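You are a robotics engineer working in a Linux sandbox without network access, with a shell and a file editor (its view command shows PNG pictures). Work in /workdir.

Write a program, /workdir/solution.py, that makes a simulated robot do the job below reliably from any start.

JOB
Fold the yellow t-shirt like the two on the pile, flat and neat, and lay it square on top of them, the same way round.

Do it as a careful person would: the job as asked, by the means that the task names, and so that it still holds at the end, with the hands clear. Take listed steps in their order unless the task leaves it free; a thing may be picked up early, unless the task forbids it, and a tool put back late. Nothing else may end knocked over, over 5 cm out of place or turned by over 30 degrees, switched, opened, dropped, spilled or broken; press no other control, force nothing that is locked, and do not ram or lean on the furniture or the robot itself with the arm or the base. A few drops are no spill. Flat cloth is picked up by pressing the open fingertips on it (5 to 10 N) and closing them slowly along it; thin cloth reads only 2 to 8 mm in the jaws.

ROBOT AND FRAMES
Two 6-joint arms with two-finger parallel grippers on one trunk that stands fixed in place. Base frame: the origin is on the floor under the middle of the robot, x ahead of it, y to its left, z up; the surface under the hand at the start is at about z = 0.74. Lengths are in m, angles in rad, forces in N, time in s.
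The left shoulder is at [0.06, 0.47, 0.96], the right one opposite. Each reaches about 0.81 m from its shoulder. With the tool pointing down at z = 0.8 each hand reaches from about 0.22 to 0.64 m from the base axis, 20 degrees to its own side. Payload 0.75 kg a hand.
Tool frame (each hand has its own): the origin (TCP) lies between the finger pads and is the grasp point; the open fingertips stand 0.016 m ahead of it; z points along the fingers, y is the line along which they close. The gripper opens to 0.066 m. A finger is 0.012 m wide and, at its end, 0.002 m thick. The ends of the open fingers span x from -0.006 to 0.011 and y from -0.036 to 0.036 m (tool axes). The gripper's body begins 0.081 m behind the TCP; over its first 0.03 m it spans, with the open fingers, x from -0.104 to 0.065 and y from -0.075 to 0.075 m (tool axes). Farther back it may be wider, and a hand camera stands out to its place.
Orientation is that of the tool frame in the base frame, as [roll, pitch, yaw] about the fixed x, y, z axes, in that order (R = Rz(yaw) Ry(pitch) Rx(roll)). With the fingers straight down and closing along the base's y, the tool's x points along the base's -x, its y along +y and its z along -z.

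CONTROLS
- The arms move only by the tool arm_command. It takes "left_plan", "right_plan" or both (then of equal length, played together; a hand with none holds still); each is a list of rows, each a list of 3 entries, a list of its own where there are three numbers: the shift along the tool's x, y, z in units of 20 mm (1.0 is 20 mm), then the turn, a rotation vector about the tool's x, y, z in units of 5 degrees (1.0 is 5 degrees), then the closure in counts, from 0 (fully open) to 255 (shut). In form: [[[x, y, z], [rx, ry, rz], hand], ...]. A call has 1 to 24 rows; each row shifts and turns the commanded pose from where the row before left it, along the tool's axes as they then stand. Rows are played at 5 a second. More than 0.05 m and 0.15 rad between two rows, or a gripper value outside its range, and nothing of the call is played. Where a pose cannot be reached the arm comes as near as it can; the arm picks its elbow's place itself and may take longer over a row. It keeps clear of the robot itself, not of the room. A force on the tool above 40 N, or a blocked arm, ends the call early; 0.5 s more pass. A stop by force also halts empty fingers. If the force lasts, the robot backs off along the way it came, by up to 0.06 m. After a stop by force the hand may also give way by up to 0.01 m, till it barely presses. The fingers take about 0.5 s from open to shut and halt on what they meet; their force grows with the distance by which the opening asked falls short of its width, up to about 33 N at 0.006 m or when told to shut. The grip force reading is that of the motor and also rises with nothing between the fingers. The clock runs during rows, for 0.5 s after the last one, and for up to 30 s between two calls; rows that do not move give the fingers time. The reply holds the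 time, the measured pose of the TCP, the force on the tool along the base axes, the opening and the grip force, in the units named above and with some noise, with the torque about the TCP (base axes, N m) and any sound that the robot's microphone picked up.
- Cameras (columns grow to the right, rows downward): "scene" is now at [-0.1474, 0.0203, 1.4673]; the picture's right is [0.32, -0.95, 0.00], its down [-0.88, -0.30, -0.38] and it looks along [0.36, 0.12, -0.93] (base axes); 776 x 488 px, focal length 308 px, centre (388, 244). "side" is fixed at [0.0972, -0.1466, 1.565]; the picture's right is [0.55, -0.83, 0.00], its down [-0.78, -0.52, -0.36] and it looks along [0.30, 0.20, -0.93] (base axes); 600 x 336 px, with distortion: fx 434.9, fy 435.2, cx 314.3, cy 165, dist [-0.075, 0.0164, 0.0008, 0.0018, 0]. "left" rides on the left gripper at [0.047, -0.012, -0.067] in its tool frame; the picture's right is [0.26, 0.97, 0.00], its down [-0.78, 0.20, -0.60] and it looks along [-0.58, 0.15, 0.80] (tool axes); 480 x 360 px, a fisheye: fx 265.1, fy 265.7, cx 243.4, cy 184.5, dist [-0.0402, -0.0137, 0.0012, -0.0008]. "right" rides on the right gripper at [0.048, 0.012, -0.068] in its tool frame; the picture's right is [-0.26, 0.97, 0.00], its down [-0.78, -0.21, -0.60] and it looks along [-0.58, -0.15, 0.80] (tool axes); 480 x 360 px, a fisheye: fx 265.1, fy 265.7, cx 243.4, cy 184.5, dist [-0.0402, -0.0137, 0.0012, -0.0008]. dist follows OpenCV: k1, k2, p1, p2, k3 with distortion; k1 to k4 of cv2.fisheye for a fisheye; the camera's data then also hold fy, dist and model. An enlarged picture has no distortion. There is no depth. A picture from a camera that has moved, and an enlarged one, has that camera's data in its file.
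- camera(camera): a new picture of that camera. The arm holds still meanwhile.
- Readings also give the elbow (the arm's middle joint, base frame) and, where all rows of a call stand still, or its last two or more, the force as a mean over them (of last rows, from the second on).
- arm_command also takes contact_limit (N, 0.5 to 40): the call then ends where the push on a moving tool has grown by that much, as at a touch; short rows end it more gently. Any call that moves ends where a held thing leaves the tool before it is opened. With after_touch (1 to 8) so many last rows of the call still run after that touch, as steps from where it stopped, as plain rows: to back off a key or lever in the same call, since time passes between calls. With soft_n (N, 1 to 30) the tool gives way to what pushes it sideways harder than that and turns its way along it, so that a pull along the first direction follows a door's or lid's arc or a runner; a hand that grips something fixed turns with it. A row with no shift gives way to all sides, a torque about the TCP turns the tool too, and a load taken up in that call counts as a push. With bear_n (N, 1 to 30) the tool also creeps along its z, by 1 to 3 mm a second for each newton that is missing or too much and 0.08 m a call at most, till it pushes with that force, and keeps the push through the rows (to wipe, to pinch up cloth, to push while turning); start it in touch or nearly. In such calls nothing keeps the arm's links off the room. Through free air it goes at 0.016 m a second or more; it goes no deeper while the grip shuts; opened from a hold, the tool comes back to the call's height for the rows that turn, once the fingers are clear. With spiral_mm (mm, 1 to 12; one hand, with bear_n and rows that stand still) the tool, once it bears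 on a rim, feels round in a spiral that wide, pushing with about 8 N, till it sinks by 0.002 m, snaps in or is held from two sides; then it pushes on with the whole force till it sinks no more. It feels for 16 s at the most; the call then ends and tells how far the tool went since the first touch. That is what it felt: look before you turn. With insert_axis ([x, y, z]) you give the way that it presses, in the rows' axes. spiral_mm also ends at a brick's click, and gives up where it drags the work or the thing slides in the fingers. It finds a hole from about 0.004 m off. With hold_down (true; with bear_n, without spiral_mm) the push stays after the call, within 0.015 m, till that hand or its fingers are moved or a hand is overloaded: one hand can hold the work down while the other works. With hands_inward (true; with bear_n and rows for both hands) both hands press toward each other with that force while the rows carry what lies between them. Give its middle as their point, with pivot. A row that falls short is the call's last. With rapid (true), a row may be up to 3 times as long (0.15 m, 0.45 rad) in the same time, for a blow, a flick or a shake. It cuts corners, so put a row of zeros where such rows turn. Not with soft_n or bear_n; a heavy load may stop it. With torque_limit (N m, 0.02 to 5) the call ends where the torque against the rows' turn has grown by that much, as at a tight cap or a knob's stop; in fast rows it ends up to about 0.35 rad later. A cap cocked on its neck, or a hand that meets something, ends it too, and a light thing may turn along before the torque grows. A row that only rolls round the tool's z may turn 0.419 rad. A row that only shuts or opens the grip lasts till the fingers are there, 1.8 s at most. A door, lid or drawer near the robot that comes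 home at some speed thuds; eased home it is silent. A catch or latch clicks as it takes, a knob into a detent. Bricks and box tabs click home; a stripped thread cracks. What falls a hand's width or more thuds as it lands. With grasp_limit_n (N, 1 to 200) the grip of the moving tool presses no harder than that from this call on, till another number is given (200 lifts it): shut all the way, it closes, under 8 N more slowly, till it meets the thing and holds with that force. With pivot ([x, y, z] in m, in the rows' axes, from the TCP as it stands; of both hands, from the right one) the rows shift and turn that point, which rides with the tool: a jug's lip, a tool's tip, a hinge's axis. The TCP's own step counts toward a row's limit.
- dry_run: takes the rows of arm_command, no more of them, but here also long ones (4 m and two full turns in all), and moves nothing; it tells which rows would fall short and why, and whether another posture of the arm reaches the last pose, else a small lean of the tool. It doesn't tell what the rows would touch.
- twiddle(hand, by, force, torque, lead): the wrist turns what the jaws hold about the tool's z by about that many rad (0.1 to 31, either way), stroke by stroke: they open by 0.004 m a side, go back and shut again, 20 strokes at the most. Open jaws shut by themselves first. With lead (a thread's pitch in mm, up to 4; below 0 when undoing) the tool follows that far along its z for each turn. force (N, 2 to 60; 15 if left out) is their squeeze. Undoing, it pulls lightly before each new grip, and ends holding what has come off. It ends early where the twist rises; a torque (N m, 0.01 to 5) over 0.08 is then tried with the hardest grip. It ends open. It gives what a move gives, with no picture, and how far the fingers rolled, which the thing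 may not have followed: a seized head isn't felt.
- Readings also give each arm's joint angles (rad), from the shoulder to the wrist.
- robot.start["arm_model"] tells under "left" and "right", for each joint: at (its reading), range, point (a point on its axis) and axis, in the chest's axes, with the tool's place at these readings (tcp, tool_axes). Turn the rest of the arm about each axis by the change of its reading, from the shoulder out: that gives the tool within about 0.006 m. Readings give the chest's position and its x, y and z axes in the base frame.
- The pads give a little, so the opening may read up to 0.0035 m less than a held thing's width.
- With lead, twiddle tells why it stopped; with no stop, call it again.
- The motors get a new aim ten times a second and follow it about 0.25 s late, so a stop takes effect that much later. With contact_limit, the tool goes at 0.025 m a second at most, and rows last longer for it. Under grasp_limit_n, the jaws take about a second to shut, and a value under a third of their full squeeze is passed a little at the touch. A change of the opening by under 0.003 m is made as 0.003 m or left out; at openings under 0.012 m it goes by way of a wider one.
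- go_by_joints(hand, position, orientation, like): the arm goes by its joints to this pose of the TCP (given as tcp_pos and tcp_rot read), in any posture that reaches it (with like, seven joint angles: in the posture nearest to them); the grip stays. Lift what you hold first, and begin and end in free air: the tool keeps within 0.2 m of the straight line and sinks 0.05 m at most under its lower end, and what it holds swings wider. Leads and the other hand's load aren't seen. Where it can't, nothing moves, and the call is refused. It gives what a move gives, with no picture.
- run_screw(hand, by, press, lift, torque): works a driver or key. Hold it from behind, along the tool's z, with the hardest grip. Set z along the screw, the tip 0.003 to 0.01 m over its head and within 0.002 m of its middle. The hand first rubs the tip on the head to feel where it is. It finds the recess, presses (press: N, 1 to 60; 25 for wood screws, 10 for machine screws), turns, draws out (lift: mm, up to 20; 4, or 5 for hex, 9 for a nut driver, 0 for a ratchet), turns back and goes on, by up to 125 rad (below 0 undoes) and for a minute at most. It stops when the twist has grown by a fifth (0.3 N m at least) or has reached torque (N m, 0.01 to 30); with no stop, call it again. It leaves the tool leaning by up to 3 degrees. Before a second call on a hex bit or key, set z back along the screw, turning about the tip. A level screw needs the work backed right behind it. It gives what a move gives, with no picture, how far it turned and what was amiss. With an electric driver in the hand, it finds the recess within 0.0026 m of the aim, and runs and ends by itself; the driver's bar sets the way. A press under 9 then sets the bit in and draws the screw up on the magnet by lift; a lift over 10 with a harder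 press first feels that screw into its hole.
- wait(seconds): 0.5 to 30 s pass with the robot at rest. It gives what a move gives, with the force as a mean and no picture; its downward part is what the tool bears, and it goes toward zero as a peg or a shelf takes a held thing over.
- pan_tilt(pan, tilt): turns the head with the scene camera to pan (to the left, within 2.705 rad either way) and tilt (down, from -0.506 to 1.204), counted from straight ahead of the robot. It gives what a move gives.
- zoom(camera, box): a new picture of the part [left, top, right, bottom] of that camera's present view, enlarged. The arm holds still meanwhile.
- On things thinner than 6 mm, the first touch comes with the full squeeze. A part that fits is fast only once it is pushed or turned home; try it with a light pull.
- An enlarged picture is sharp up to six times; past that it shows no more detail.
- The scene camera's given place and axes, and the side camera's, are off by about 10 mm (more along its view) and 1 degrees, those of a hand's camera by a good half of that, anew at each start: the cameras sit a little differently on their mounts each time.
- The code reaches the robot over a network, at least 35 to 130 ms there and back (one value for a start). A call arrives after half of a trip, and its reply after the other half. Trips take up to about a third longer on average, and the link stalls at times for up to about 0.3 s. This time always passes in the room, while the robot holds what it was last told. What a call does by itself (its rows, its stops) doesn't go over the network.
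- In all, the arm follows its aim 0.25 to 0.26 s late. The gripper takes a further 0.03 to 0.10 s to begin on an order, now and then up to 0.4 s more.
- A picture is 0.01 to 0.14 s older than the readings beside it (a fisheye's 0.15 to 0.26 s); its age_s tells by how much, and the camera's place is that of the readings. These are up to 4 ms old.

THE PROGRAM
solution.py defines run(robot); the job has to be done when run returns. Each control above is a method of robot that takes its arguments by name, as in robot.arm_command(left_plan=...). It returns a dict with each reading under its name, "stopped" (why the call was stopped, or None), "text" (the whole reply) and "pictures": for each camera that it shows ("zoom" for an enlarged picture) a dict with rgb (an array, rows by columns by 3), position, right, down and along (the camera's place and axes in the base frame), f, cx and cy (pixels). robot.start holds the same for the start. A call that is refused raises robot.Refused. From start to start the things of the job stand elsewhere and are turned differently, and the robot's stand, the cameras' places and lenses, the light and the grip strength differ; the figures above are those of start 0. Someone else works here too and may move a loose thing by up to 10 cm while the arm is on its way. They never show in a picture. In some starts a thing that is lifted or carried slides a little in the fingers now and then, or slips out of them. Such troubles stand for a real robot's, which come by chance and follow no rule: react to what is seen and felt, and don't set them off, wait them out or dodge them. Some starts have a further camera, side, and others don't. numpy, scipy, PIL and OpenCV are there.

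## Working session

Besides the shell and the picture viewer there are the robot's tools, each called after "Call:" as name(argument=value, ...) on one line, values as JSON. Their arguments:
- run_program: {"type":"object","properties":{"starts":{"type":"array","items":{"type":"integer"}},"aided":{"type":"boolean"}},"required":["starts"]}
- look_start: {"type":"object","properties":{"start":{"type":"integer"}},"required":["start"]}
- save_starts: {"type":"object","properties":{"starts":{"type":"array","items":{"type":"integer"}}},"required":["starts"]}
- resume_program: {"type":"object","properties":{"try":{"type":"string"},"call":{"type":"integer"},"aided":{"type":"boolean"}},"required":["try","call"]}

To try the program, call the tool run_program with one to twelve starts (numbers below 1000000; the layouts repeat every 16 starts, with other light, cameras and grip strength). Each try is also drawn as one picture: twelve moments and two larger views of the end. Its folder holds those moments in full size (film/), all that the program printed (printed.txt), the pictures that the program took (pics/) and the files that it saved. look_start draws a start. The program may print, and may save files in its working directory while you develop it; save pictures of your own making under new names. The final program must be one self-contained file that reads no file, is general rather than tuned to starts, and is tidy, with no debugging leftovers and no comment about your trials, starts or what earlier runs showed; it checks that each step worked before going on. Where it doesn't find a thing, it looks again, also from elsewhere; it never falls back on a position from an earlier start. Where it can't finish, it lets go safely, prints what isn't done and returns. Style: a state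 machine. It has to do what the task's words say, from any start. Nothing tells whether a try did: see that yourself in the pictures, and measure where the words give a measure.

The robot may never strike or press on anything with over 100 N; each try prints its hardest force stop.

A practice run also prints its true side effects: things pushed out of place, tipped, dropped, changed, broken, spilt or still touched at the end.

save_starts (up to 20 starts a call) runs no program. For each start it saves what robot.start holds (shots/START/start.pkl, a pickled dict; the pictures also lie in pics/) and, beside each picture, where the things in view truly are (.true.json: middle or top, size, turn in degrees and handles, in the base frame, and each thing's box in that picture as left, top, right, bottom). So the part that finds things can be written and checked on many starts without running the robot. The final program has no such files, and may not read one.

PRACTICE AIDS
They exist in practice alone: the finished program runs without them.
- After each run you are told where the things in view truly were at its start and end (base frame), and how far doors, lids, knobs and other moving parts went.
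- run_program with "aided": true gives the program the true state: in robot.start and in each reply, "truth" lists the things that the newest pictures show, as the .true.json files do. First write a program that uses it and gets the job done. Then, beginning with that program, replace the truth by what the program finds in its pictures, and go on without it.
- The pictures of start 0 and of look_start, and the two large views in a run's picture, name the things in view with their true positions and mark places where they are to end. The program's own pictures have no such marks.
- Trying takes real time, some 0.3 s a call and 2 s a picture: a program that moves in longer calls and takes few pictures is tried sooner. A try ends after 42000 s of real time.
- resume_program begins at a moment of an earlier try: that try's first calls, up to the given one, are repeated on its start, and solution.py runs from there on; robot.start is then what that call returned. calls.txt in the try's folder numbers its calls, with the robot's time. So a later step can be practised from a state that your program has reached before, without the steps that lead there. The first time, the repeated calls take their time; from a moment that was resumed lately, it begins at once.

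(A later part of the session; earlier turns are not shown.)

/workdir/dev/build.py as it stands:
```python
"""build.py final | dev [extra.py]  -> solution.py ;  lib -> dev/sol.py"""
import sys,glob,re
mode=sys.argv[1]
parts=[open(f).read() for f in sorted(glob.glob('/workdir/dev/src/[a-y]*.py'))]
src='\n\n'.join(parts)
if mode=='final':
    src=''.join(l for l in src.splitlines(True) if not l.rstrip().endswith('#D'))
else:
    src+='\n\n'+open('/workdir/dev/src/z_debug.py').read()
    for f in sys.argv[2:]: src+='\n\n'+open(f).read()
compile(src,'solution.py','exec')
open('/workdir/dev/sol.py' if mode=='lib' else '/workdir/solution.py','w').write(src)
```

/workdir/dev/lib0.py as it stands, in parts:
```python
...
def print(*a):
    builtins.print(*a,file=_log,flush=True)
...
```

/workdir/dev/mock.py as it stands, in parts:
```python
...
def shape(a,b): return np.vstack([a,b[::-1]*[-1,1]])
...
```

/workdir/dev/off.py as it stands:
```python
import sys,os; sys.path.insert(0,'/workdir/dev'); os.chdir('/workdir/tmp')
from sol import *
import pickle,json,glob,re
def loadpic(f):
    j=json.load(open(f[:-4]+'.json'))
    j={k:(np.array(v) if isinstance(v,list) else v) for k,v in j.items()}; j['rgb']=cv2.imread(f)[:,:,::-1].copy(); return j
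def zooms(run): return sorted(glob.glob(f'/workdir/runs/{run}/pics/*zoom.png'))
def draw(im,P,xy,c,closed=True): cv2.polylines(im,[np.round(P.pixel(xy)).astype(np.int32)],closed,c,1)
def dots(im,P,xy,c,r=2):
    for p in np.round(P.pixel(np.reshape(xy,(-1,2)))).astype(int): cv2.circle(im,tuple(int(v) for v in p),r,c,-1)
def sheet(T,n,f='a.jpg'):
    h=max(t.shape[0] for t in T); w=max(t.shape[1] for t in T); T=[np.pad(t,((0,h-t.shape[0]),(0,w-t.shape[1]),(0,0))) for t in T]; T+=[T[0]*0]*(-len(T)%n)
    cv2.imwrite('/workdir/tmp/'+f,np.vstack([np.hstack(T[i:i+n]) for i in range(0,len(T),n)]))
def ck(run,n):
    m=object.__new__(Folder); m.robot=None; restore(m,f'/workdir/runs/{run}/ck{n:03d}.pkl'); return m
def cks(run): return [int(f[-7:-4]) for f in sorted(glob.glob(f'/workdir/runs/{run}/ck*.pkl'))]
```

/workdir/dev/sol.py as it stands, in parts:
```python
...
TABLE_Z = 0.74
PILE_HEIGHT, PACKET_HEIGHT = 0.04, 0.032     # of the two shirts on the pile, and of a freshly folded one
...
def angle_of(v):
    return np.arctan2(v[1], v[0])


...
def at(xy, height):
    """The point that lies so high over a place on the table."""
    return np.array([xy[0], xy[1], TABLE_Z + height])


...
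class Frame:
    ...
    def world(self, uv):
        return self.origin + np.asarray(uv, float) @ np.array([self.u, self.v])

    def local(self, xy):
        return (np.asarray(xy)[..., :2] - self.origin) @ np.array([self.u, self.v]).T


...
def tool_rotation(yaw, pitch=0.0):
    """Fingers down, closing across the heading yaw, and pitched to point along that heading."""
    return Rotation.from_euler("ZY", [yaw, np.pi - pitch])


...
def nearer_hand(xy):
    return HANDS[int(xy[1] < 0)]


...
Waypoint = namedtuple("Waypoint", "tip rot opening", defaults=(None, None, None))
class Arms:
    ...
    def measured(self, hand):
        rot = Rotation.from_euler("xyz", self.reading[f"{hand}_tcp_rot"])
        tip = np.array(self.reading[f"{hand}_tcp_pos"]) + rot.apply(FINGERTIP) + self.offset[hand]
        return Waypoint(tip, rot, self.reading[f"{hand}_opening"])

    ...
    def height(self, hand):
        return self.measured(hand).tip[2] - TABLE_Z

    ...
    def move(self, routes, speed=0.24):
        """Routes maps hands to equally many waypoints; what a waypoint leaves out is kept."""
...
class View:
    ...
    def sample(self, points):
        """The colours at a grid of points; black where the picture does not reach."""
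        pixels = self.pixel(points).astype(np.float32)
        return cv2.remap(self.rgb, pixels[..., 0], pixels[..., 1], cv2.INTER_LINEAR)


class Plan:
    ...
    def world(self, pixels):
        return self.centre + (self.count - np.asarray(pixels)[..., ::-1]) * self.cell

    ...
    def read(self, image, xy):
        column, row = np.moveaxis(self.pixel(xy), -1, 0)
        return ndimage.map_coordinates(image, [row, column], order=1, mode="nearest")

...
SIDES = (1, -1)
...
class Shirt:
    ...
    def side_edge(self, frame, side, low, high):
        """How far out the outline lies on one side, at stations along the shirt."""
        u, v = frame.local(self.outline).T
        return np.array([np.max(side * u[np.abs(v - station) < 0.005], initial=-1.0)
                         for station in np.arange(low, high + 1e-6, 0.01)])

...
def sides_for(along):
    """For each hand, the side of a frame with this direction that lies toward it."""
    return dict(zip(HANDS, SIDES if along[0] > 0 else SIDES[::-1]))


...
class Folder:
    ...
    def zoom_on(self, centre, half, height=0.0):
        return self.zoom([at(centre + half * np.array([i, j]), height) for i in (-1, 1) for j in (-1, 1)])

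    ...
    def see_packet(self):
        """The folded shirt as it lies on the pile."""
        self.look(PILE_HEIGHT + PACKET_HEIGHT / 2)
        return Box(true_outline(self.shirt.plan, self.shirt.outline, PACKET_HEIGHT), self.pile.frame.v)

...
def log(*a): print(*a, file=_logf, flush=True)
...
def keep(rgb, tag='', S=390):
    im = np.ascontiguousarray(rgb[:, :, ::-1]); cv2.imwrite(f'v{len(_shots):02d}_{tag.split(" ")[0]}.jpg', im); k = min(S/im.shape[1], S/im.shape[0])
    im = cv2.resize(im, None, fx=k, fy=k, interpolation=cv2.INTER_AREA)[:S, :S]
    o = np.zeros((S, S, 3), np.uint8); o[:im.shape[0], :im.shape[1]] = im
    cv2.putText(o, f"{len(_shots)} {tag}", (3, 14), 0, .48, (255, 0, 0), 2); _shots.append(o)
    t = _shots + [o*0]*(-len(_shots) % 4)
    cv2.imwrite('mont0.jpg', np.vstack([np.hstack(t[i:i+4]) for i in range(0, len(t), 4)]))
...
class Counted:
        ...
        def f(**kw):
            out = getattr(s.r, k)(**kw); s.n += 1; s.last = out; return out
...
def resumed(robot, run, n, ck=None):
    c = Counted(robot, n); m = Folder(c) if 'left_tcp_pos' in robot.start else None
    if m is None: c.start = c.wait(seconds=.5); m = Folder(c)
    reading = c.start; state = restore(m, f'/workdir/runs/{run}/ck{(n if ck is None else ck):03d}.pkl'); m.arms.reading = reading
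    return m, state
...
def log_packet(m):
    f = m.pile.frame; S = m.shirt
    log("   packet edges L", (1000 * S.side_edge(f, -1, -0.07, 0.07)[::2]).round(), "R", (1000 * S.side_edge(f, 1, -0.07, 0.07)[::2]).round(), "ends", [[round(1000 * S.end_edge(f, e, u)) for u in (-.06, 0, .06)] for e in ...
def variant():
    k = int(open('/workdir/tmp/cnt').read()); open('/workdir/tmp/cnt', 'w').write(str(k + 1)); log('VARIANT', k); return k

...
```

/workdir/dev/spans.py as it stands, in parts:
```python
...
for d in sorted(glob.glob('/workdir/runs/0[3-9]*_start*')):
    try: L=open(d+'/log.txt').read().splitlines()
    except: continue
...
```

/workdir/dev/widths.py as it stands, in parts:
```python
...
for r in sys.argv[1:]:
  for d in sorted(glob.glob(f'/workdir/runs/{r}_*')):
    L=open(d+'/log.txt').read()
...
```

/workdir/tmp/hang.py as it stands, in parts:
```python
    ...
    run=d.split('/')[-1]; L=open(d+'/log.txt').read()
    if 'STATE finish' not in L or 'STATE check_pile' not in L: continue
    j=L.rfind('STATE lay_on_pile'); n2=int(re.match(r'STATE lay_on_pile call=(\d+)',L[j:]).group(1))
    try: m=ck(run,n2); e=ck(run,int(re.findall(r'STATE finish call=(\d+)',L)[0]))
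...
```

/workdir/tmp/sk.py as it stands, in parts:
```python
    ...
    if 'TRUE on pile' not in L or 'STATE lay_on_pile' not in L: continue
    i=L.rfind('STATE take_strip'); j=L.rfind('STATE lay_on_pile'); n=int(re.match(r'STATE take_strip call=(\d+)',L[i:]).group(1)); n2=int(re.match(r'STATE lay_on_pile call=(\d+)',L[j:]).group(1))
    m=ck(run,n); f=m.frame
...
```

View /workdir/tmp/a.jpg

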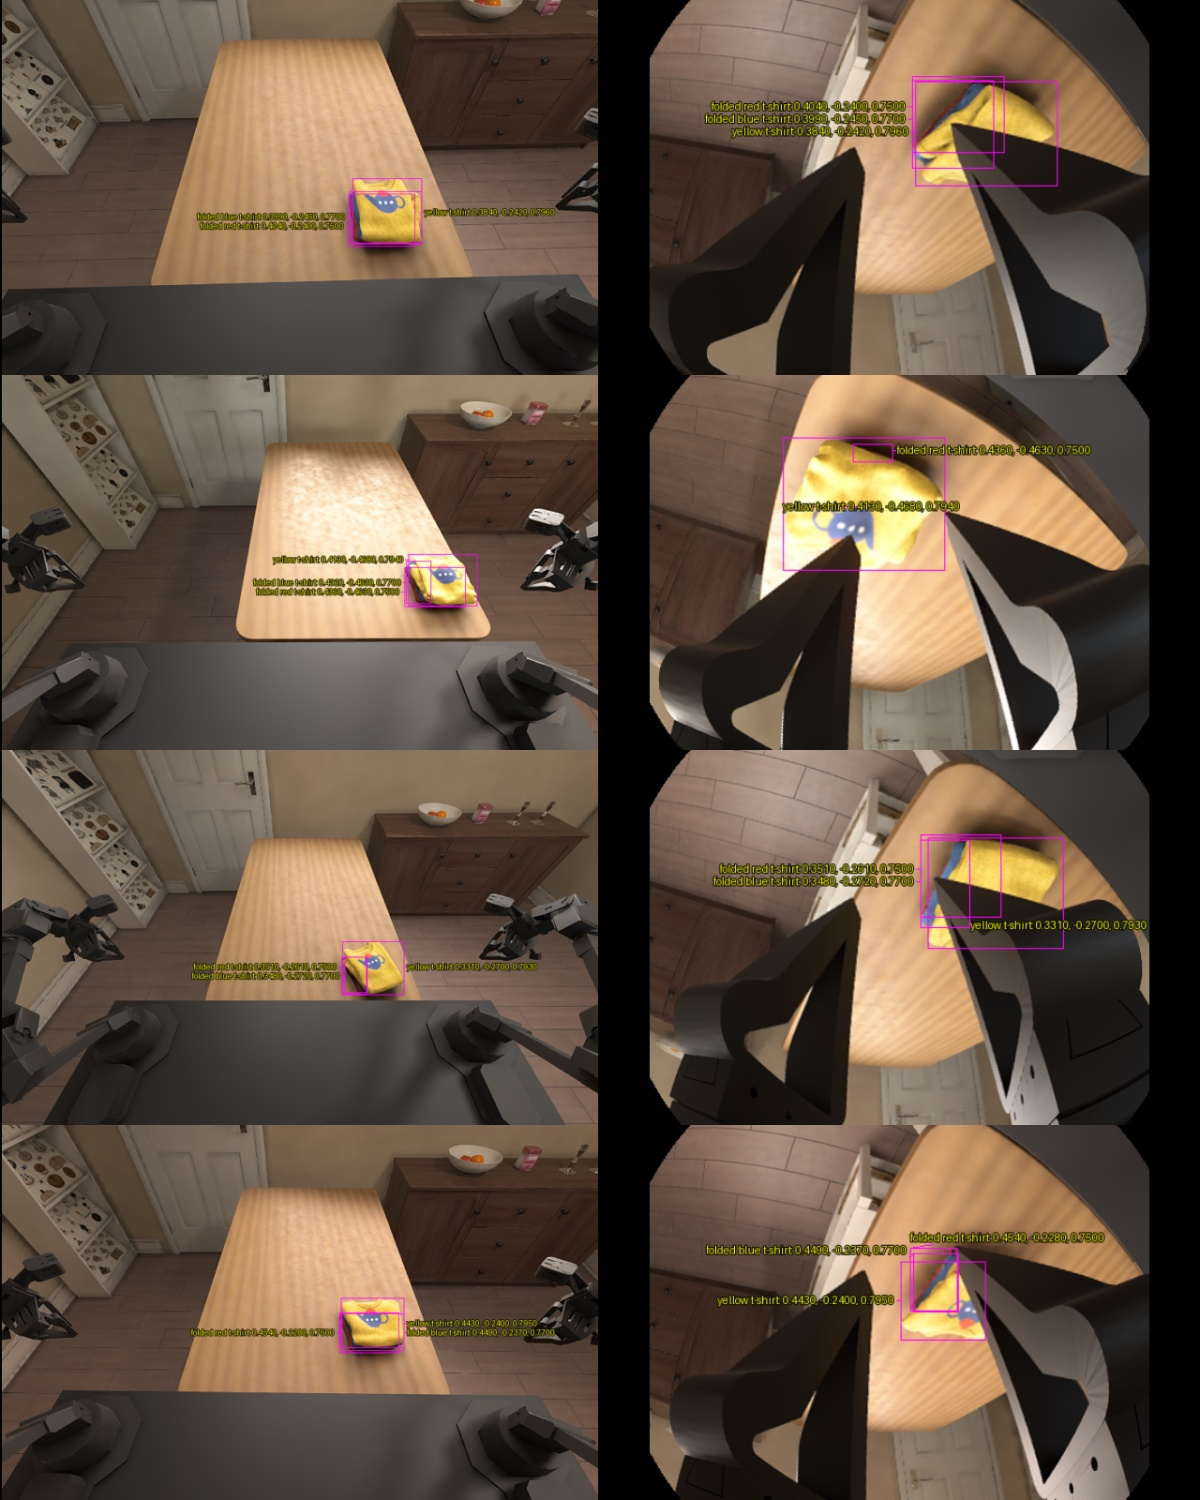

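```bash
cd /workdir/dev; cat > skew.py <<'E'
from off import *
for r in sys.argv[1:]:
  for d in sorted(glob.glob(f'/workdir/runs/{r}_*')):
    run=d.split('/')[-1]; L=open(d+'/log.txt').read()
    n=re.findall(r'STATE take_strip call=(\d+)',L)
    if not n or 'STATE check_pile' not in L: continue
    m=ck(run,int(n[-1])); f=m.frame
    e=np.array([m.shirt.side_edge(f,s,.06,.345) for s in SIDES])*1000; w=e.sum(0)
    seg=L[L.rindex('STATE take_strip'):L.rindex('STATE lay_on_pile')]
    tips={}; out=[]
    for l in seg.splitlines():
        if l.startswith('  . '):
            for h,p,o in re.findall(r'([lr]):\[([^\]]*)\].*?o=([\d.]+)',l): tips[h]=(f.local(np.array(p.split(),float))*1000,float(o))
        if l.startswith('   roll'): td={h:tips[h][0] for h in tips}; 
    rolls=re.findall(r'(left|right) (-?[\d.]+) T',seg)
    print(run[:3],run[9:],'w collar/mid/hem',w[[1,13,-1]].round(),'touch dv',round(td['l'][1]-td['r'][1]),'shut dv',round(tips['l'][0][1]-tips['r'][0][1]),'o',tips['l'][1],tips['r'][1],'rolls',[a[0]+b for a,b in rolls])
E
python3 skew.py 064 060; ls ../runs/064_start164/pics | head -40
```

```text
064 164 w collar/mid/hem [133. 147. 154.] touch dv -1 shut dv -2 o 6.7 6.5 rolls ['l-0.1', 'r-0.1']
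064 165 w collar/mid/hem [163. 157. 148.] touch dv 3 shut dv 0 o 6.8 5.4 rolls ['l0.2', 'r0.1', 'r-3.5']
064 166 w collar/mid/hem [142. 146. 144.] touch dv 1 shut dv 2 o 6.8 7.0 rolls ['l0.2', 'r-0.5']
064 167 w collar/mid/hem [159. 158. 146.] touch dv 5 shut dv 3 o 6.5 7.6 rolls ['l0.5', 'r-0.4', 'r-4.1', 'r2.6']
064 168 w collar/mid/hem [144. 149. 153.] touch dv -1 shut dv -9 o 6.5 6.5 rolls ['l-0.3', 'r-0.1']
064 169 w collar/mid/hem [136. 149. 148.] touch dv 1 shut dv -1 o 6.4 5.6 rolls ['l0.1', 'r-0.2', 'l-3.0']
064 171 w collar/mid/hem [149. 158. 159.] touch dv -2 shut dv -1 o 6.3 6.3 rolls ['l0.4', 'r-0.2']
064 172 w collar/mid/hem [153. 154. 154.] touch dv -1 shut dv 0 o 7.0 6.2 rolls ['l0.1', 'r-0.4']
064 173 w collar/mid/hem [138. 143. 160.] touch dv -3 shut dv 0 o 6.1 6.1 rolls ['l0.6', 'r0.2', 'r-2.9', 'r2.9']
064 174 w collar/mid/hem [151. 154. 156.] touch dv 0 shut dv -2 o 6.2 6.8 rolls ['l0.1', 'r-0.5']
064 175 w collar/mid/hem [148. 156. 153.] touch dv -2 shut dv -3 o 6.7 6.3 rolls ['l-0.4', 'r-0.1']
060 153 w collar/mid/hem [165. 170. 170.] touch dv 3 shut dv 2 o 5.9 5.9 rolls ['l-0.2', 'r0.2']
060 155 w collar/mid/hem [161. 173. 167.] touch dv -2 shut dv 0 o 7.0 4.8 rolls ['l-0.3', 'r0.2']
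060 156 w collar/mid/hem [155. 150. 151.] touch dv 6 shut dv -1 o 7.0 6.4 rolls ['l0.0', 'r-0.6']
060 158 w collar/mid/hem [155. 160. 157.] touch dv 4 shut dv 1 o 6.2 6.7 rolls ['l0.0', 'r-0.5']
060 159 w collar/mid/hem [158. 158. 165.] touch dv -3 shut dv -4 o 6.1 6.8 rolls ['l-0.2', 'r-0.2']
060 162 w collar/mid/hem [157. 165. 178.] touch dv -3 shut dv 1 o 5.0 5.3 rolls ['l0.1', 'r-0.4']
060 163 w collar/mid/hem [139. 141. 147.] touch dv 2 shut dv 2 o 6.7 5.1 rolls ['l-0.0', 'r0.2']
000_left.json
000_left.png
000_right.json
000_right.png
000_scene.json
000_scene.png
000_side.json
000_side.png
003_scene.json
003_scene.png
004_zoom.json
004_zoom.png
006_zoom.json
006_zoom.png
008_zoom.json
008_zoom.png
011_zoom.json
011_zoom.png
012_zoom.json
012_zoom.png
013_zoom.json
013_zoom.png
015_zoom.json
015_zoom.png
030_zoom.json
030_zoom.png
036_zoom.json
036_zoom.png
037_zoom.json
037_zoom.png
038_zoom.json
038_zoom.png
041_zoom.json
041_zoom.png
061_zoom.json
061_zoom.png
062_zoom.json
062_zoom.png
063_zoom.json
063_zoom.png
```

```bash
cd /workdir/dev; cat > hangs.py <<'E'
from off import *
T=[]
for d in sorted(glob.glob(f'/workdir/runs/{sys.argv[1]}_*')):
    for tag in sys.argv[2:]:
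        f=sorted(glob.glob(d+f'/v*_{tag}.jpg'))
        if not f: continue
        im=cv2.imread(f[-1]); k=450/im.shape[1]; im=cv2.resize(im,None,fx=k,fy=k,interpolation=cv2.INTER_AREA)[:300]
        o=np.zeros((300,450,3),np.uint8); o[:im.shape[0]]=im; cv2.putText(o,d[-3:],(3,16),0,.6,(255,255,0),2); T.append(o)
sheet(T,4)
E
python3 hangs.py 064 packet over; cat off.py; cat src/b_camera.py src/c_scene.py
```

```text
import sys,os; sys.path.insert(0,'/workdir/dev'); os.chdir('/workdir/tmp')
from sol import *
import pickle,json,glob,re
def loadpic(f):
    j=json.load(open(f[:-4]+'.json'))
    j={k:(np.array(v) if isinstance(v,list) else v) for k,v in j.items()}; j['rgb']=cv2.imread(f)[:,:,::-1].copy(); return j
def zooms(run): return sorted(glob.glob(f'/workdir/runs/{run}/pics/*zoom.png'))
def draw(im,P,xy,c,closed=True): cv2.polylines(im,[np.round(P.pixel(xy)).astype(np.int32)],closed,c,1)
def dots(im,P,xy,c,r=2):
    for p in np.round(P.pixel(np.reshape(xy,(-1,2)))).astype(int): cv2.circle(im,tuple(int(v) for v in p),r,c,-1)
def sheet(T,n,f='a.jpg'):
    h=max(t.shape[0] for t in T); w=max(t.shape[1] for t in T); T=[np.pad(t,((0,h-t.shape[0]),(0,w-t.shape[1]),(0,0))) for t in T]; T+=[T[0]*0]*(-len(T)%n)
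    cv2.imwrite('/workdir/tmp/'+f,np.vstack([np.hstack(T[i:i+n]) for i in range(0,len(T),n)]))
def ck(run,n):
    m=object.__new__(Folder); m.robot=None; restore(m,f'/workdir/runs/{run}/ck{n:03d}.pkl'); return m
def cks(run): return [int(f[-7:-4]) for f in sorted(glob.glob(f'/workdir/runs/{run}/ck*.pkl'))]
# ---------------------------------------------------------------- camera

class View:
    """A picture with its camera, whose place and axes carry the correction found for them."""

    def __init__(self, picture, correction=np.zeros(6)):
        self.picture = picture
        self.rgb = picture["rgb"]
        self.position = np.asarray(picture["position"]) + correction[:3]
        axes = np.array([picture["right"], picture["down"], picture["along"]], float)
        self.axes = Rotation.from_rotvec(correction[3:]).apply(axes)
        self.focal = picture["f"]
        self.centre = np.array([picture["cx"], picture["cy"]])

    def pixel(self, points):
        seen = (np.asarray(points) - self.position) @ self.axes.T
        return self.centre + self.focal * seen[..., :2] / seen[..., 2:]

    def pixels_per_metre(self, point):
        return self.focal / ((point - self.position) @ self.axes[2])

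    def ray(self, pixels):
        return self.axes[2] + (np.asarray(pixels) - self.centre) / self.focal @ self.axes[:2]

    def place(self, pixels, height):
        """Where pixels lie on the level that is so high over the table."""
        ray = self.ray(pixels)
        return self.position[:2] + ray[..., :2] * (TABLE_Z + height - self.position[2]) / ray[..., 2:]

    def sample(self, points):
        """The colours at a grid of points; black where the picture does not reach."""
        pixels = self.pixel(points).astype(np.float32)
        return cv2.remap(self.rgb, pixels[..., 0], pixels[..., 1], cv2.INTER_LINEAR)


class Plan:
    """A picture redrawn as seen from straight above, on one level over the table."""

    def __init__(self, view, centre, half, cell, height=0.005):
        self.view, self.centre, self.cell = view, np.asarray(centre, float), cell
        self.count = int(half / cell)
        steps = (self.count - np.arange(2 * self.count)) * cell
        self.xy = np.stack(np.meshgrid(centre[0] + steps, centre[1] + steps, indexing="ij"), -1)
        self.rgb = view.sample(np.dstack([self.xy, np.full(self.xy.shape[:2], TABLE_Z + height)]))

    def world(self, pixels):
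        return self.centre + (self.count - np.asarray(pixels)[..., ::-1]) * self.cell

    def pixel(self, xy):
        return (self.count - (np.asarray(xy)[..., :2] - self.centre) / self.cell)[..., ::-1]

    def read(self, image, xy):
        column, row = np.moveaxis(self.pixel(xy), -1, 0)
        return ndimage.map_coordinates(image, [row, column], order=1, mode="nearest")

    def fill(self, polygon):
        mask = np.zeros(self.xy.shape[:2], np.uint8)
        return cv2.fillPoly(mask, [np.round(self.pixel(polygon)).astype(np.int32)], 1) > 0


def find_fingertip(view, hand):
    """The pixel of the shut fingers' point, a dark wedge near where the hand is read; or None."""
    cell, reach, radius = 0.0005, 160, 50
    expected = view.pixel(hand.tip)
    ahead = unit(expected - view.pixel(hand.tip - 0.03 * hand.rot.apply(UP)))
    axes = np.array([ahead, left_of(ahead)]) * cell * view.pixels_per_metre(hand.tip)
    grid = np.stack(np.meshgrid(*[np.arange(-reach, reach + 1)] * 2), -1)
    pixels = (expected + grid @ axes).astype(np.float32)
    patch = cv2.remap(view.rgb, pixels[..., 0], pixels[..., 1], cv2.INTER_LINEAR, borderMode=cv2.BORDER_REPLICATE)
    bright = patch.max(2)
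    dark = (bright < 0.55 * np.median(bright[:, reach:])).astype(np.uint8)
    outline = largest_contour(cv2.morphologyEx(dark, cv2.MORPH_OPEN, np.ones((3, 3), np.uint8)))
    if not len(outline):
        return None
    dark = cv2.fillPoly(np.zeros(dark.shape, np.float32), [outline], 1.0)
    x, y = np.meshgrid(*[np.arange(-radius, radius + 1)] * 2)
    distance, bearing = np.hypot(x, y), np.degrees(np.abs(np.arctan2(y, x)))
    inside, around = (distance <= radius) & (bearing > 160), (distance <= radius) & (bearing < 135)
    weights = (inside / inside.sum() - 3 * around / around.sum()) / (0.5 + distance / radius)
    fit = cv2.filter2D(dark, -1, (weights / weights[inside].sum()).astype(np.float32))[radius:-radius, radius:-radius]
    if fit.max() < 0.75:
        return None
    best = max(grid[radius:-radius, radius:-radius][fit >= 0.75], key=lambda place: place[0])
    point = grid[(np.linalg.norm(grid - best, axis=-1) < radius) & (dark > 0)]
    return expected + (point[point[:, 0] >= point[:, 0].max() - 3].mean(0) - [1, 0]) @ axes


def solve_camera(sightings):
    """The camera's correction and each hand's own offset, from four or more sightings that agree; or None.

    A sighting is (hand, tip, picture, pixel).
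    """
    def misfit(x, used):
        errors = []
        for hand, tip, picture, pixel in used:
            view = View(picture, x[:6])
            offset = x[6:8] if hand == "left" else x[8:]
            errors += list((view.pixel(tip + np.r_[offset, 0]) - pixel) / view.pixels_per_metre(tip) / 0.002)
        return np.r_[errors, x[:3] / 0.012, x[3:6] / 0.02, x[6:] / 0.004]

    for count in range(len(sightings), 3, -1):
        fit = min((least_squares(misfit, np.zeros(10), x_scale=0.01, args=(used,))
                   for used in itertools.combinations(sightings, count)), key=lambda fit: fit.cost)
        log("   camera", count, fit.x, f"cost {fit.cost:.1f} worst {np.abs(fit.fun[:-10]).max() * 2:.1f} mm")  #D
        if np.abs(fit.fun[:-10]).max() < 2.5 and fit.cost < 20:
            return fit.x[:6], {"left": fit.x[6:8], "right": fit.x[8:]}
    return None
# ---------------------------------------------------------------- what lies on the table

def colour_logs(rgb, blur=0.8):
    return np.log(cv2.GaussianBlur(rgb.astype(np.float32), (0, 0), blur) + 8).transpose(2, 0, 1)


def disc(radius):
    return cv2.getStructuringElement(cv2.MORPH_ELLIPSE, (2 * int(radius) + 1,) * 2)


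def largest_contour(mask):
    contours = cv2.findContours(mask.astype(np.uint8), cv2.RETR_EXTERNAL, cv2.CHAIN_APPROX_NONE)[0]
    return max(contours, key=cv2.contourArea)[:, 0] if contours else np.zeros((0, 2), np.int32)


def area_of(outline):
    return cv2.contourArea(outline.astype(np.float32)) if len(outline) > 2 else 0.0


def find_table(plan, inside):
    """The corners of the table around a point: each side is the longest straight edge at which light wood ends."""
    _, green, blue = colour_logs(plan.rgb, 1.2)
    fall = np.dstack(np.gradient(3 * green - 2 * blue))
    edge = (np.linalg.norm(fall, axis=-1) > 0.06) & (green > np.percentile(green, 75) - 0.8)
    edge &= ndimage.binary_erosion(plan.rgb.any(-1) & (blue_mask(plan) == 0), disc(4))
    points, facing = plan.xy[edge] - inside, angle_of(fall[edge].T)
    turns, marks = np.radians(np.arange(360)), np.arange(0.05, 1.2, plan.cell)
    votes = [np.histogram(points[np.abs(wrap(facing - turn)) < 0.3] @ heading(turn), marks)[0] for turn in turns]
    votes = ndimage.convolve1d(votes, [1, 2, 2, 1], axis=1)
    first = votes.max(1).reshape(4, 90).sum(0).argmax()
    normals, distances = [], []
    for near in (first + 90 * np.arange(4)[:, None] + np.arange(-3, 4)) % 360:
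        best = near[votes[near].max(1).argmax()]
        normals.append(heading(turns[best]))
        distances.append(marks[votes[best].argmax() + 1 if votes[best].max() * plan.cell > 1.0 else -1])
    return inside + [np.linalg.solve([normals[i - 1], normals[i]], [distances[i - 1], distances[i]]) for i in range(4)]


def yellow_mask(plan):
    """What is yellower than the table around it, which itself turns yellowish in strong light."""
    red, green, blue = colour_logs(plan.rgb)
    yellow = 2 * green - red - blue
    small = cv2.resize(yellow, None, fx=plan.cell / 0.008, fy=plan.cell / 0.008, interpolation=cv2.INTER_AREA)
    bare = (small < 0.33) & (small > -0.02)
    for _ in range(3):
        weight = cv2.GaussianBlur(bare.astype(np.float32), (0, 0), 5)
        level = cv2.GaussianBlur(small * bare, (0, 0), 5) / (weight + 1e-3)
        bare &= small < level + 0.1
    excess = yellow - cv2.resize(level, yellow.shape[::-1])
    margin = np.where(plan.rgb[..., 1] > 248, 0.17, 0.27)
    return cv2.morphologyEx((excess > margin).astype(np.uint8), cv2.MORPH_OPEN, disc(1))


def blue_mask(plan):
    red, _, blue = colour_logs(plan.rgb)
    return cv2.morphologyEx((blue - red > 0.12).astype(np.uint8), cv2.MORPH_OPEN, disc(1))


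def resampled(outline, step=0.003):
    """A closed outline with evenly spaced points, running counter-clockwise."""
    if cv2.contourArea(outline.astype(np.float32), oriented=True) < 0:
        outline = outline[::-1]
    closed = ndimage.gaussian_filter1d(outline, 1.0, axis=0, mode="wrap")
    closed = np.vstack([closed, closed[:1]])
    run = np.r_[0, np.cumsum(np.linalg.norm(np.diff(closed, axis=0), axis=1))]
    marks = np.arange(0, run[-1], step)
    return np.stack([np.interp(marks, run, column) for column in closed.T], 1)


def outward_normals(outline, span=3):
    tangent = np.roll(outline, -span, axis=0) - np.roll(outline, span, axis=0)
    return np.stack([tangent[:, 1], -tangent[:, 0]], 1) / (np.linalg.norm(tangent, axis=1)[:, None] + 1e-9)


def true_outline(plan, outline, thickness):
    """A thick thing's outline without what its rounded edge hides behind it in a slanted view."""
    normals = outward_normals(outline, 5)
    slant = ((outline - plan.view.position[:2]) * normals).sum(1) / (plan.view.position[2] - TABLE_Z)
    return outline - normals * (thickness / 2 * (np.hypot(1, slant) - 1))[:, None]


def extent_of(outline, frame):
    """The lowest and the highest (u, v) of an outline, without its small bumps."""
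    return np.percentile(frame.local(outline), [6, 94], axis=0)


class Box:
    """The rectangle that a folded garment fills; its frame lies in the middle."""

    def __init__(self, outline, along):
        turns = angle_of(along) + np.radians(np.arange(-45, 45, 0.5))
        normals = outward_normals(outline, 6)
        bearings = np.arctan2(normals[:, 1], normals[:, 0])
        votes = np.exp(-(wrap(bearings - turns[:, None], np.pi / 2) / 0.15) ** 2).sum(1)
        frame = Frame(outline.mean(0), heading(turns[votes.argmax()]))
        low, high = extent_of(outline, frame)
        self.frame = Frame(frame.world((low + high) / 2), frame.v)
        self.size = high - low
        self.outline = outline

    def corners(self, margin=0.0):
        return self.frame.world(np.array([[-1, -1], [1, -1], [1, 1], [-1, 1]]) * (self.size / 2 + margin))


def find_pile(view, centre, half, cell):
    """The top shirt of the pile; its collar is at the end with cut corners and a seam on top."""
    plan = Plan(view, centre, half, cell, 0.75 * PILE_HEIGHT)
    outline = plan.world(largest_contour(blue_mask(plan)))
    if not 0.022 < area_of(outline) < 0.055:
        return None
    outline = true_outline(plan, resampled(outline), PILE_HEIGHT / 2)
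    box = Box(outline, [1, 0])
    green = colour_logs(plan.rgb, 0.0015 / cell)[1]
    seams = np.abs(cv2.Laplacian(green, -1))
    inner = plan.fill(box.corners(-0.02))
    gaps = cKDTree(outline).query(box.corners())[0]
    gaps = gaps + np.roll(gaps, -1)
    ends = (box.corners() + np.roll(box.corners(), -1, axis=0)) / 2
    lines = np.array([seams[inner & (np.linalg.norm(plan.xy - end, axis=-1) < 0.055)].mean() for end in ends])
    log("   pile ends", 1000 * gaps, lines / lines.mean())  #D
    return Box(outline, box.frame.origin - ends[(gaps * lines).argmax()])
```

View /workdir/tmp/a.jpg

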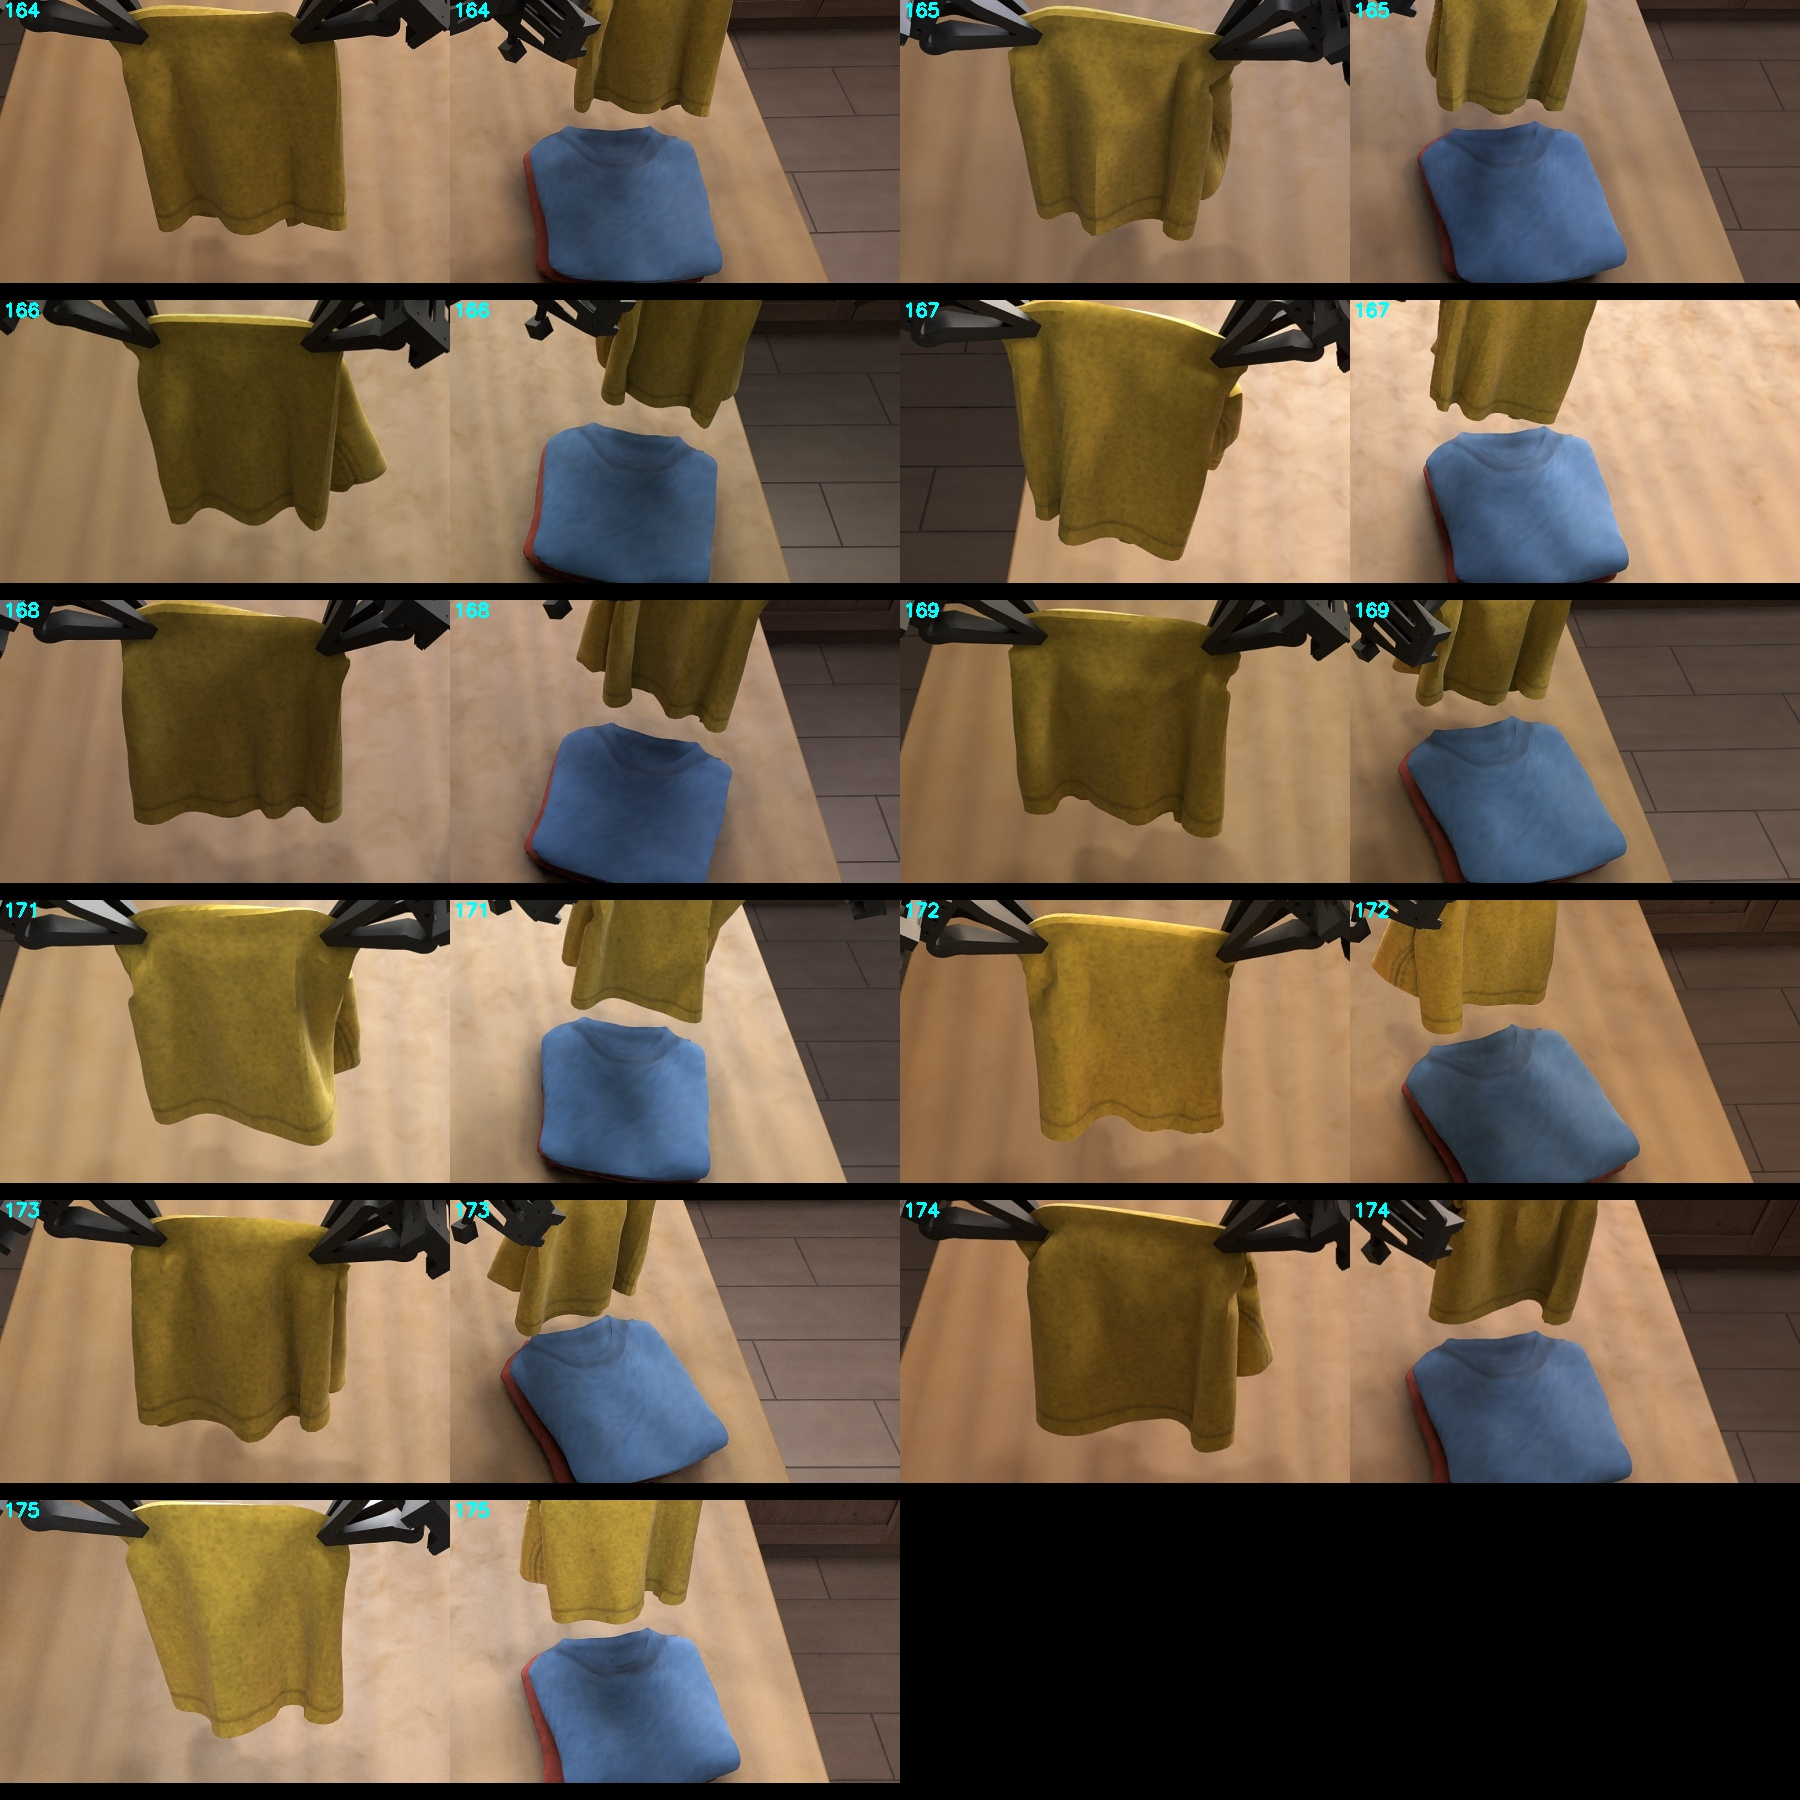

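```bash
cd /workdir; grep -h "STATE finish" runs/064_start{164,173,174,167}/log.txt; cat > dev/x_e.py <<'E'
def sheet_of(m, tag):
    m.see_packet(); f = m.pile.frame
    g = np.stack(np.meshgrid(np.arange(-150,150,.75),np.arange(-150,150,.75)),-1)/1000; W = f.world(g)
    im = np.ascontiguousarray(m.shirt.plan.view.sample(np.dstack([W,np.full(W.shape[:2],TABLE_Z+.055)])))
    cv2.rectangle(im,(80,67),(320,333),(255,0,0),1); _shots.pop(); keep(im, tag); log_packet(m)
def stroke(m, side, v, goal, height, pitch=.25):
    f = m.pile.frame; hand = nearer_hand(f.origin); own = sides_for(f.v)[hand]
    rot = tool_rotation(angle_of(-own*f.u), pitch if side != own else 0.0)
    P = lambda u, h: Waypoint(at(f.world([side*(u+.008), v]), PILE_HEIGHT+h), rot, .05)
    m.arms.move({hand: [P(.125,.1)]}); m.arms.move({hand: [P(.125,height+.01), P(.12,height)]}, .12)
    m.arms.move({hand: [P(goal,height)]*2}, .06); log('   at', 1000*f.local(m.arms.measured(hand).tip), m.arms.height(hand)-PILE_HEIGHT)
    keep(m.zoom_on(f.origin,.15,.05).rgb,'push')
    m.arms.move({hand: [P(goal+.02,height+.01), P(goal+.025,.1)]}, .12)
def run(robot):
    k=variant(); G=globals()
    try:
        m,s=resumed(robot,['064_start164','064_start174'][k%2],[78,91][k%2]); m.state_name='x'
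        sheet_of(m,'before')
        if k==0: stroke(m,1,-.025,.07,.006)
        if k==1: stroke(m,1,-.055,.083,.01)
        sheet_of(m,'after')
    except Exception:
        import traceback; log(traceback.format_exc())
E
echo 0 > tmp/cnt; python3 dev/build.py dev dev/x_par.py dev/x_e.py; grep -h "packet edges" runs/064_start{164,173,174,167}/log.txt; tail -3 runs/064_start164/calls.txt | cut -c1-150
```

```text
STATE finish call=78 t=112.0 real=1898
STATE finish call=88 t=119.0 real=2215
STATE finish call=91 t=120.7 real=2120
STATE finish call=103 t=141.4 real=2308
STATE finish call=109 t=157.3 real=2406
   packet edges L [81. 79. 79. 78. 76. 76. 78. 78.] R [66. 93. 95. 94. 90. 83. 77. 72.] ends [[-101, -89, -95], [106, 110, 106]] print [ -4. -15.]
   packet edges L [ 83. 104. 110. 101.  98.  93.  90.  88.] R [79. 80. 80. 78. 77. 75. 74. 71.] ends [[-95, -83, -95], [108, 111, 102]] print [-2. -6.]
   packet edges L [91. 92. 91. 87. 82. 80. 84. 85.] R [109. 108. 103.  97.  93.  87.  80.  77.] ends [[-93, -80, -87], [95, 102, 97]] print [-4. -6.]
   packet edges L [71. 92. 94. 96. 94. 90. 86. 84.] R [86. 94. 95. 92. 89. 85. 88. 86.] ends [[-85, -81, -95], [107, 112, 109]] print [ 5. -5.]
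77 112.2 s zoom
78 112.4 s zoom
79 113.5 s arm_command
```

Call:
resume_program(try="064_start164", call=78)

```text
start 164: the program ran to its end; ended at 124 s after 11 calls; force stops 0; side effects: none; picture: runs/065_start164/film.png
truly, at the start (base frame, m): yellow t-shirt middle [0.391, -0.001, 0.763], its own corners (two of the hem, then the upper outer ends) [[0.3, -0.007, 0.742], [0.36, -0.076, 0.755], [0.432, -0.097, 0.752], [0.372, 0.105, 0.741]], the middle of its top edge [0.491, -0.052, 0.755], 24% lying open; folded blue t-shirt middle [0.399, -0.245, 0.77], turned -92.0 degrees; folded red t-shirt middle [0.404, -0.24, 0.75], turned -95.0 degrees
truly, at the end (base frame, m): yellow t-shirt middle [0.384, -0.242, 0.796], its own corners (two of the hem, then the upper outer ends) [[0.46, -0.218, 0.79], [0.438, -0.296, 0.788], [0.419, -0.197, 0.799], [0.411, -0.242, 0.794]], the middle of its top edge [0.491, -0.231, 0.782], 27% lying open; folded blue t-shirt middle [0.399, -0.245, 0.77], turned -92.0 degrees; folded red t-shirt middle [0.404, -0.24, 0.75], turned -95.0 degrees
```

Call:
resume_program(try="064_start174", call=91)

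```text
start 174: the program ran to its end; ended at 132 s after 11 calls; force stops 1, the hardest at 52 N; side effects: none; picture: runs/066_start174/film.png
truly, at the start (base frame, m): yellow t-shirt middle [0.432, -0.044, 0.763], its own corners (two of the hem, then the upper outer ends) [[0.341, -0.05, 0.742], [0.401, -0.119, 0.755], [0.471, -0.138, 0.753], [0.413, 0.062, 0.741]], the middle of its top edge [0.532, -0.095, 0.755], 23% lying open; folded blue t-shirt middle [0.449, -0.237, 0.77], turned -83.0 degrees; folded red t-shirt middle [0.454, -0.228, 0.75], turned -85.0 degrees
truly, at the end (base frame, m): yellow t-shirt middle [0.443, -0.24, 0.795], its own corners (two of the hem, then the upper outer ends) [[0.508, -0.212, 0.806], [0.507, -0.29, 0.795], [0.511, -0.227, 0.802], [0.487, -0.253, 0.785]], the middle of its top edge [0.537, -0.228, 0.782], 29% lying open; folded blue t-shirt middle [0.449, -0.237, 0.77], turned -83.0 degrees; folded red t-shirt middle [0.454, -0.228, 0.75], turned -85.0 degrees
```

```bash
cd /workdir; cat runs/065_*/log.txt runs/066_*/log.txt | cut -c1-200; python3 -c "
import cv2,numpy as np
cv2.imwrite('tmp/a.jpg',np.vstack([cv2.imread(f) for f in ('runs/065_start164/mont0.jpg','runs/066_start174/mont0.jpg')]))"
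```

```text
VARIANT 0
  . t=113.5 real=1201 n=2 l:[0.238 0.499 1.009] lag[-2 -1 -1] F[ 0  0 -1] o=32.8 r:[ 0.239 -0.497  1.003] lag[-1  3 -7] F[ 0  0 -6] o=30.4
   packet edges L [81. 79. 79. 78. 76. 76. 78. 78.] R [66. 93. 95. 93. 89. 83. 76. 72.] ends [[-101, -89, -97], [106, 110, 105]] print [ -4. -15.]
  . t=116.1 real=1210 n=7 r:[ 0.4   -0.379  0.883] lag[-2  0  3] F[-8 -3 -1] o=50.4
  . t=117.7 real=1214 n=5 r:[ 0.405 -0.373  0.79 ] lag[3 1 4] F[2 0 4] o=50.4
  . t=119.6 real=1233 n=6 r:[ 0.403 -0.324  0.788] lag[-1  0  2] F[-7 -4  2] o=50.4
   at [ 78.105 -24.202] 0.008290201368682117
  . t=121.5 real=1260 n=5 r:[ 0.398 -0.347  0.874] lag[-4  2 -6] F[ 2  0 -6] o=50.4
  . t=123.7 real=1266 n=8 l:[0.238 0.499 1.009] lag[-2 -1 -1] F[0 0 0] o=32.8 r:[ 0.237 -0.498  1.012] lag[-3  2  2] F[ 2 -1 -2] o=32.3
   packet edges L [81. 80. 79. 78. 77. 76. 78. 77.] R [65. 79. 86. 84. 82. 78. 76. 71.] ends [[-100, -89, -96], [106, 110, 105]] print [ -4. -15.]
VARIANT 1
  . t=121.8 real=1511 n=2 l:[0.237 0.5   1.009] lag[-3  0 -1] F[-2 -1 -1] o=33.0 r:[ 0.236 -0.501  1.005] lag[-4 -1 -5] F[ 2  0 -6] o=31.9
   packet edges L [90. 92. 91. 87. 83. 80. 84. 85.] R [109. 108. 103.  97.  93.  87.  80.  77.] ends [[-93, -79, -87], [94, 103, 97]] print [-4. -6.]
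  . t=124.2 real=1519 n=8 r:[ 0.508 -0.365  0.883] lag[-8  0  3] F[-10  -2  -1] o=49.7
  . t=125.7 real=1523 n=5 r:[ 0.516 -0.361  0.796] lag[ 1 -1  6] F[2 0 4] o=49.7
  . t=127.3 real=1541 n=5 r:[ 0.508 -0.325  0.794] lag[-2 -1  4] F[-10  -4   1] o=49.7
   at [ 92.023 -52.835] 0.013881148012671408
  . t=128.9 real=1567 n=5 r:[ 0.508 -0.35   0.871] lag[-5 -1 -9] F[ 2  0 -6] o=49.7
  . t=131.4 real=1573 n=9 l:[0.237 0.5   1.009] lag[-3  0 -1] F[-1 -2 -1] o=33.0 r:[ 0.237 -0.503  1.009] lag[-3 -3 -1] F[ 6 -2  3] o=31.9
   packet edges L [90. 92. 90. 88. 83. 81. 85. 85.] R [104. 104. 101.  96.  92.  87.  80.  77.] ends [[-93, -80, -83], [95, 103, 97]] print [-4. -6.]
```

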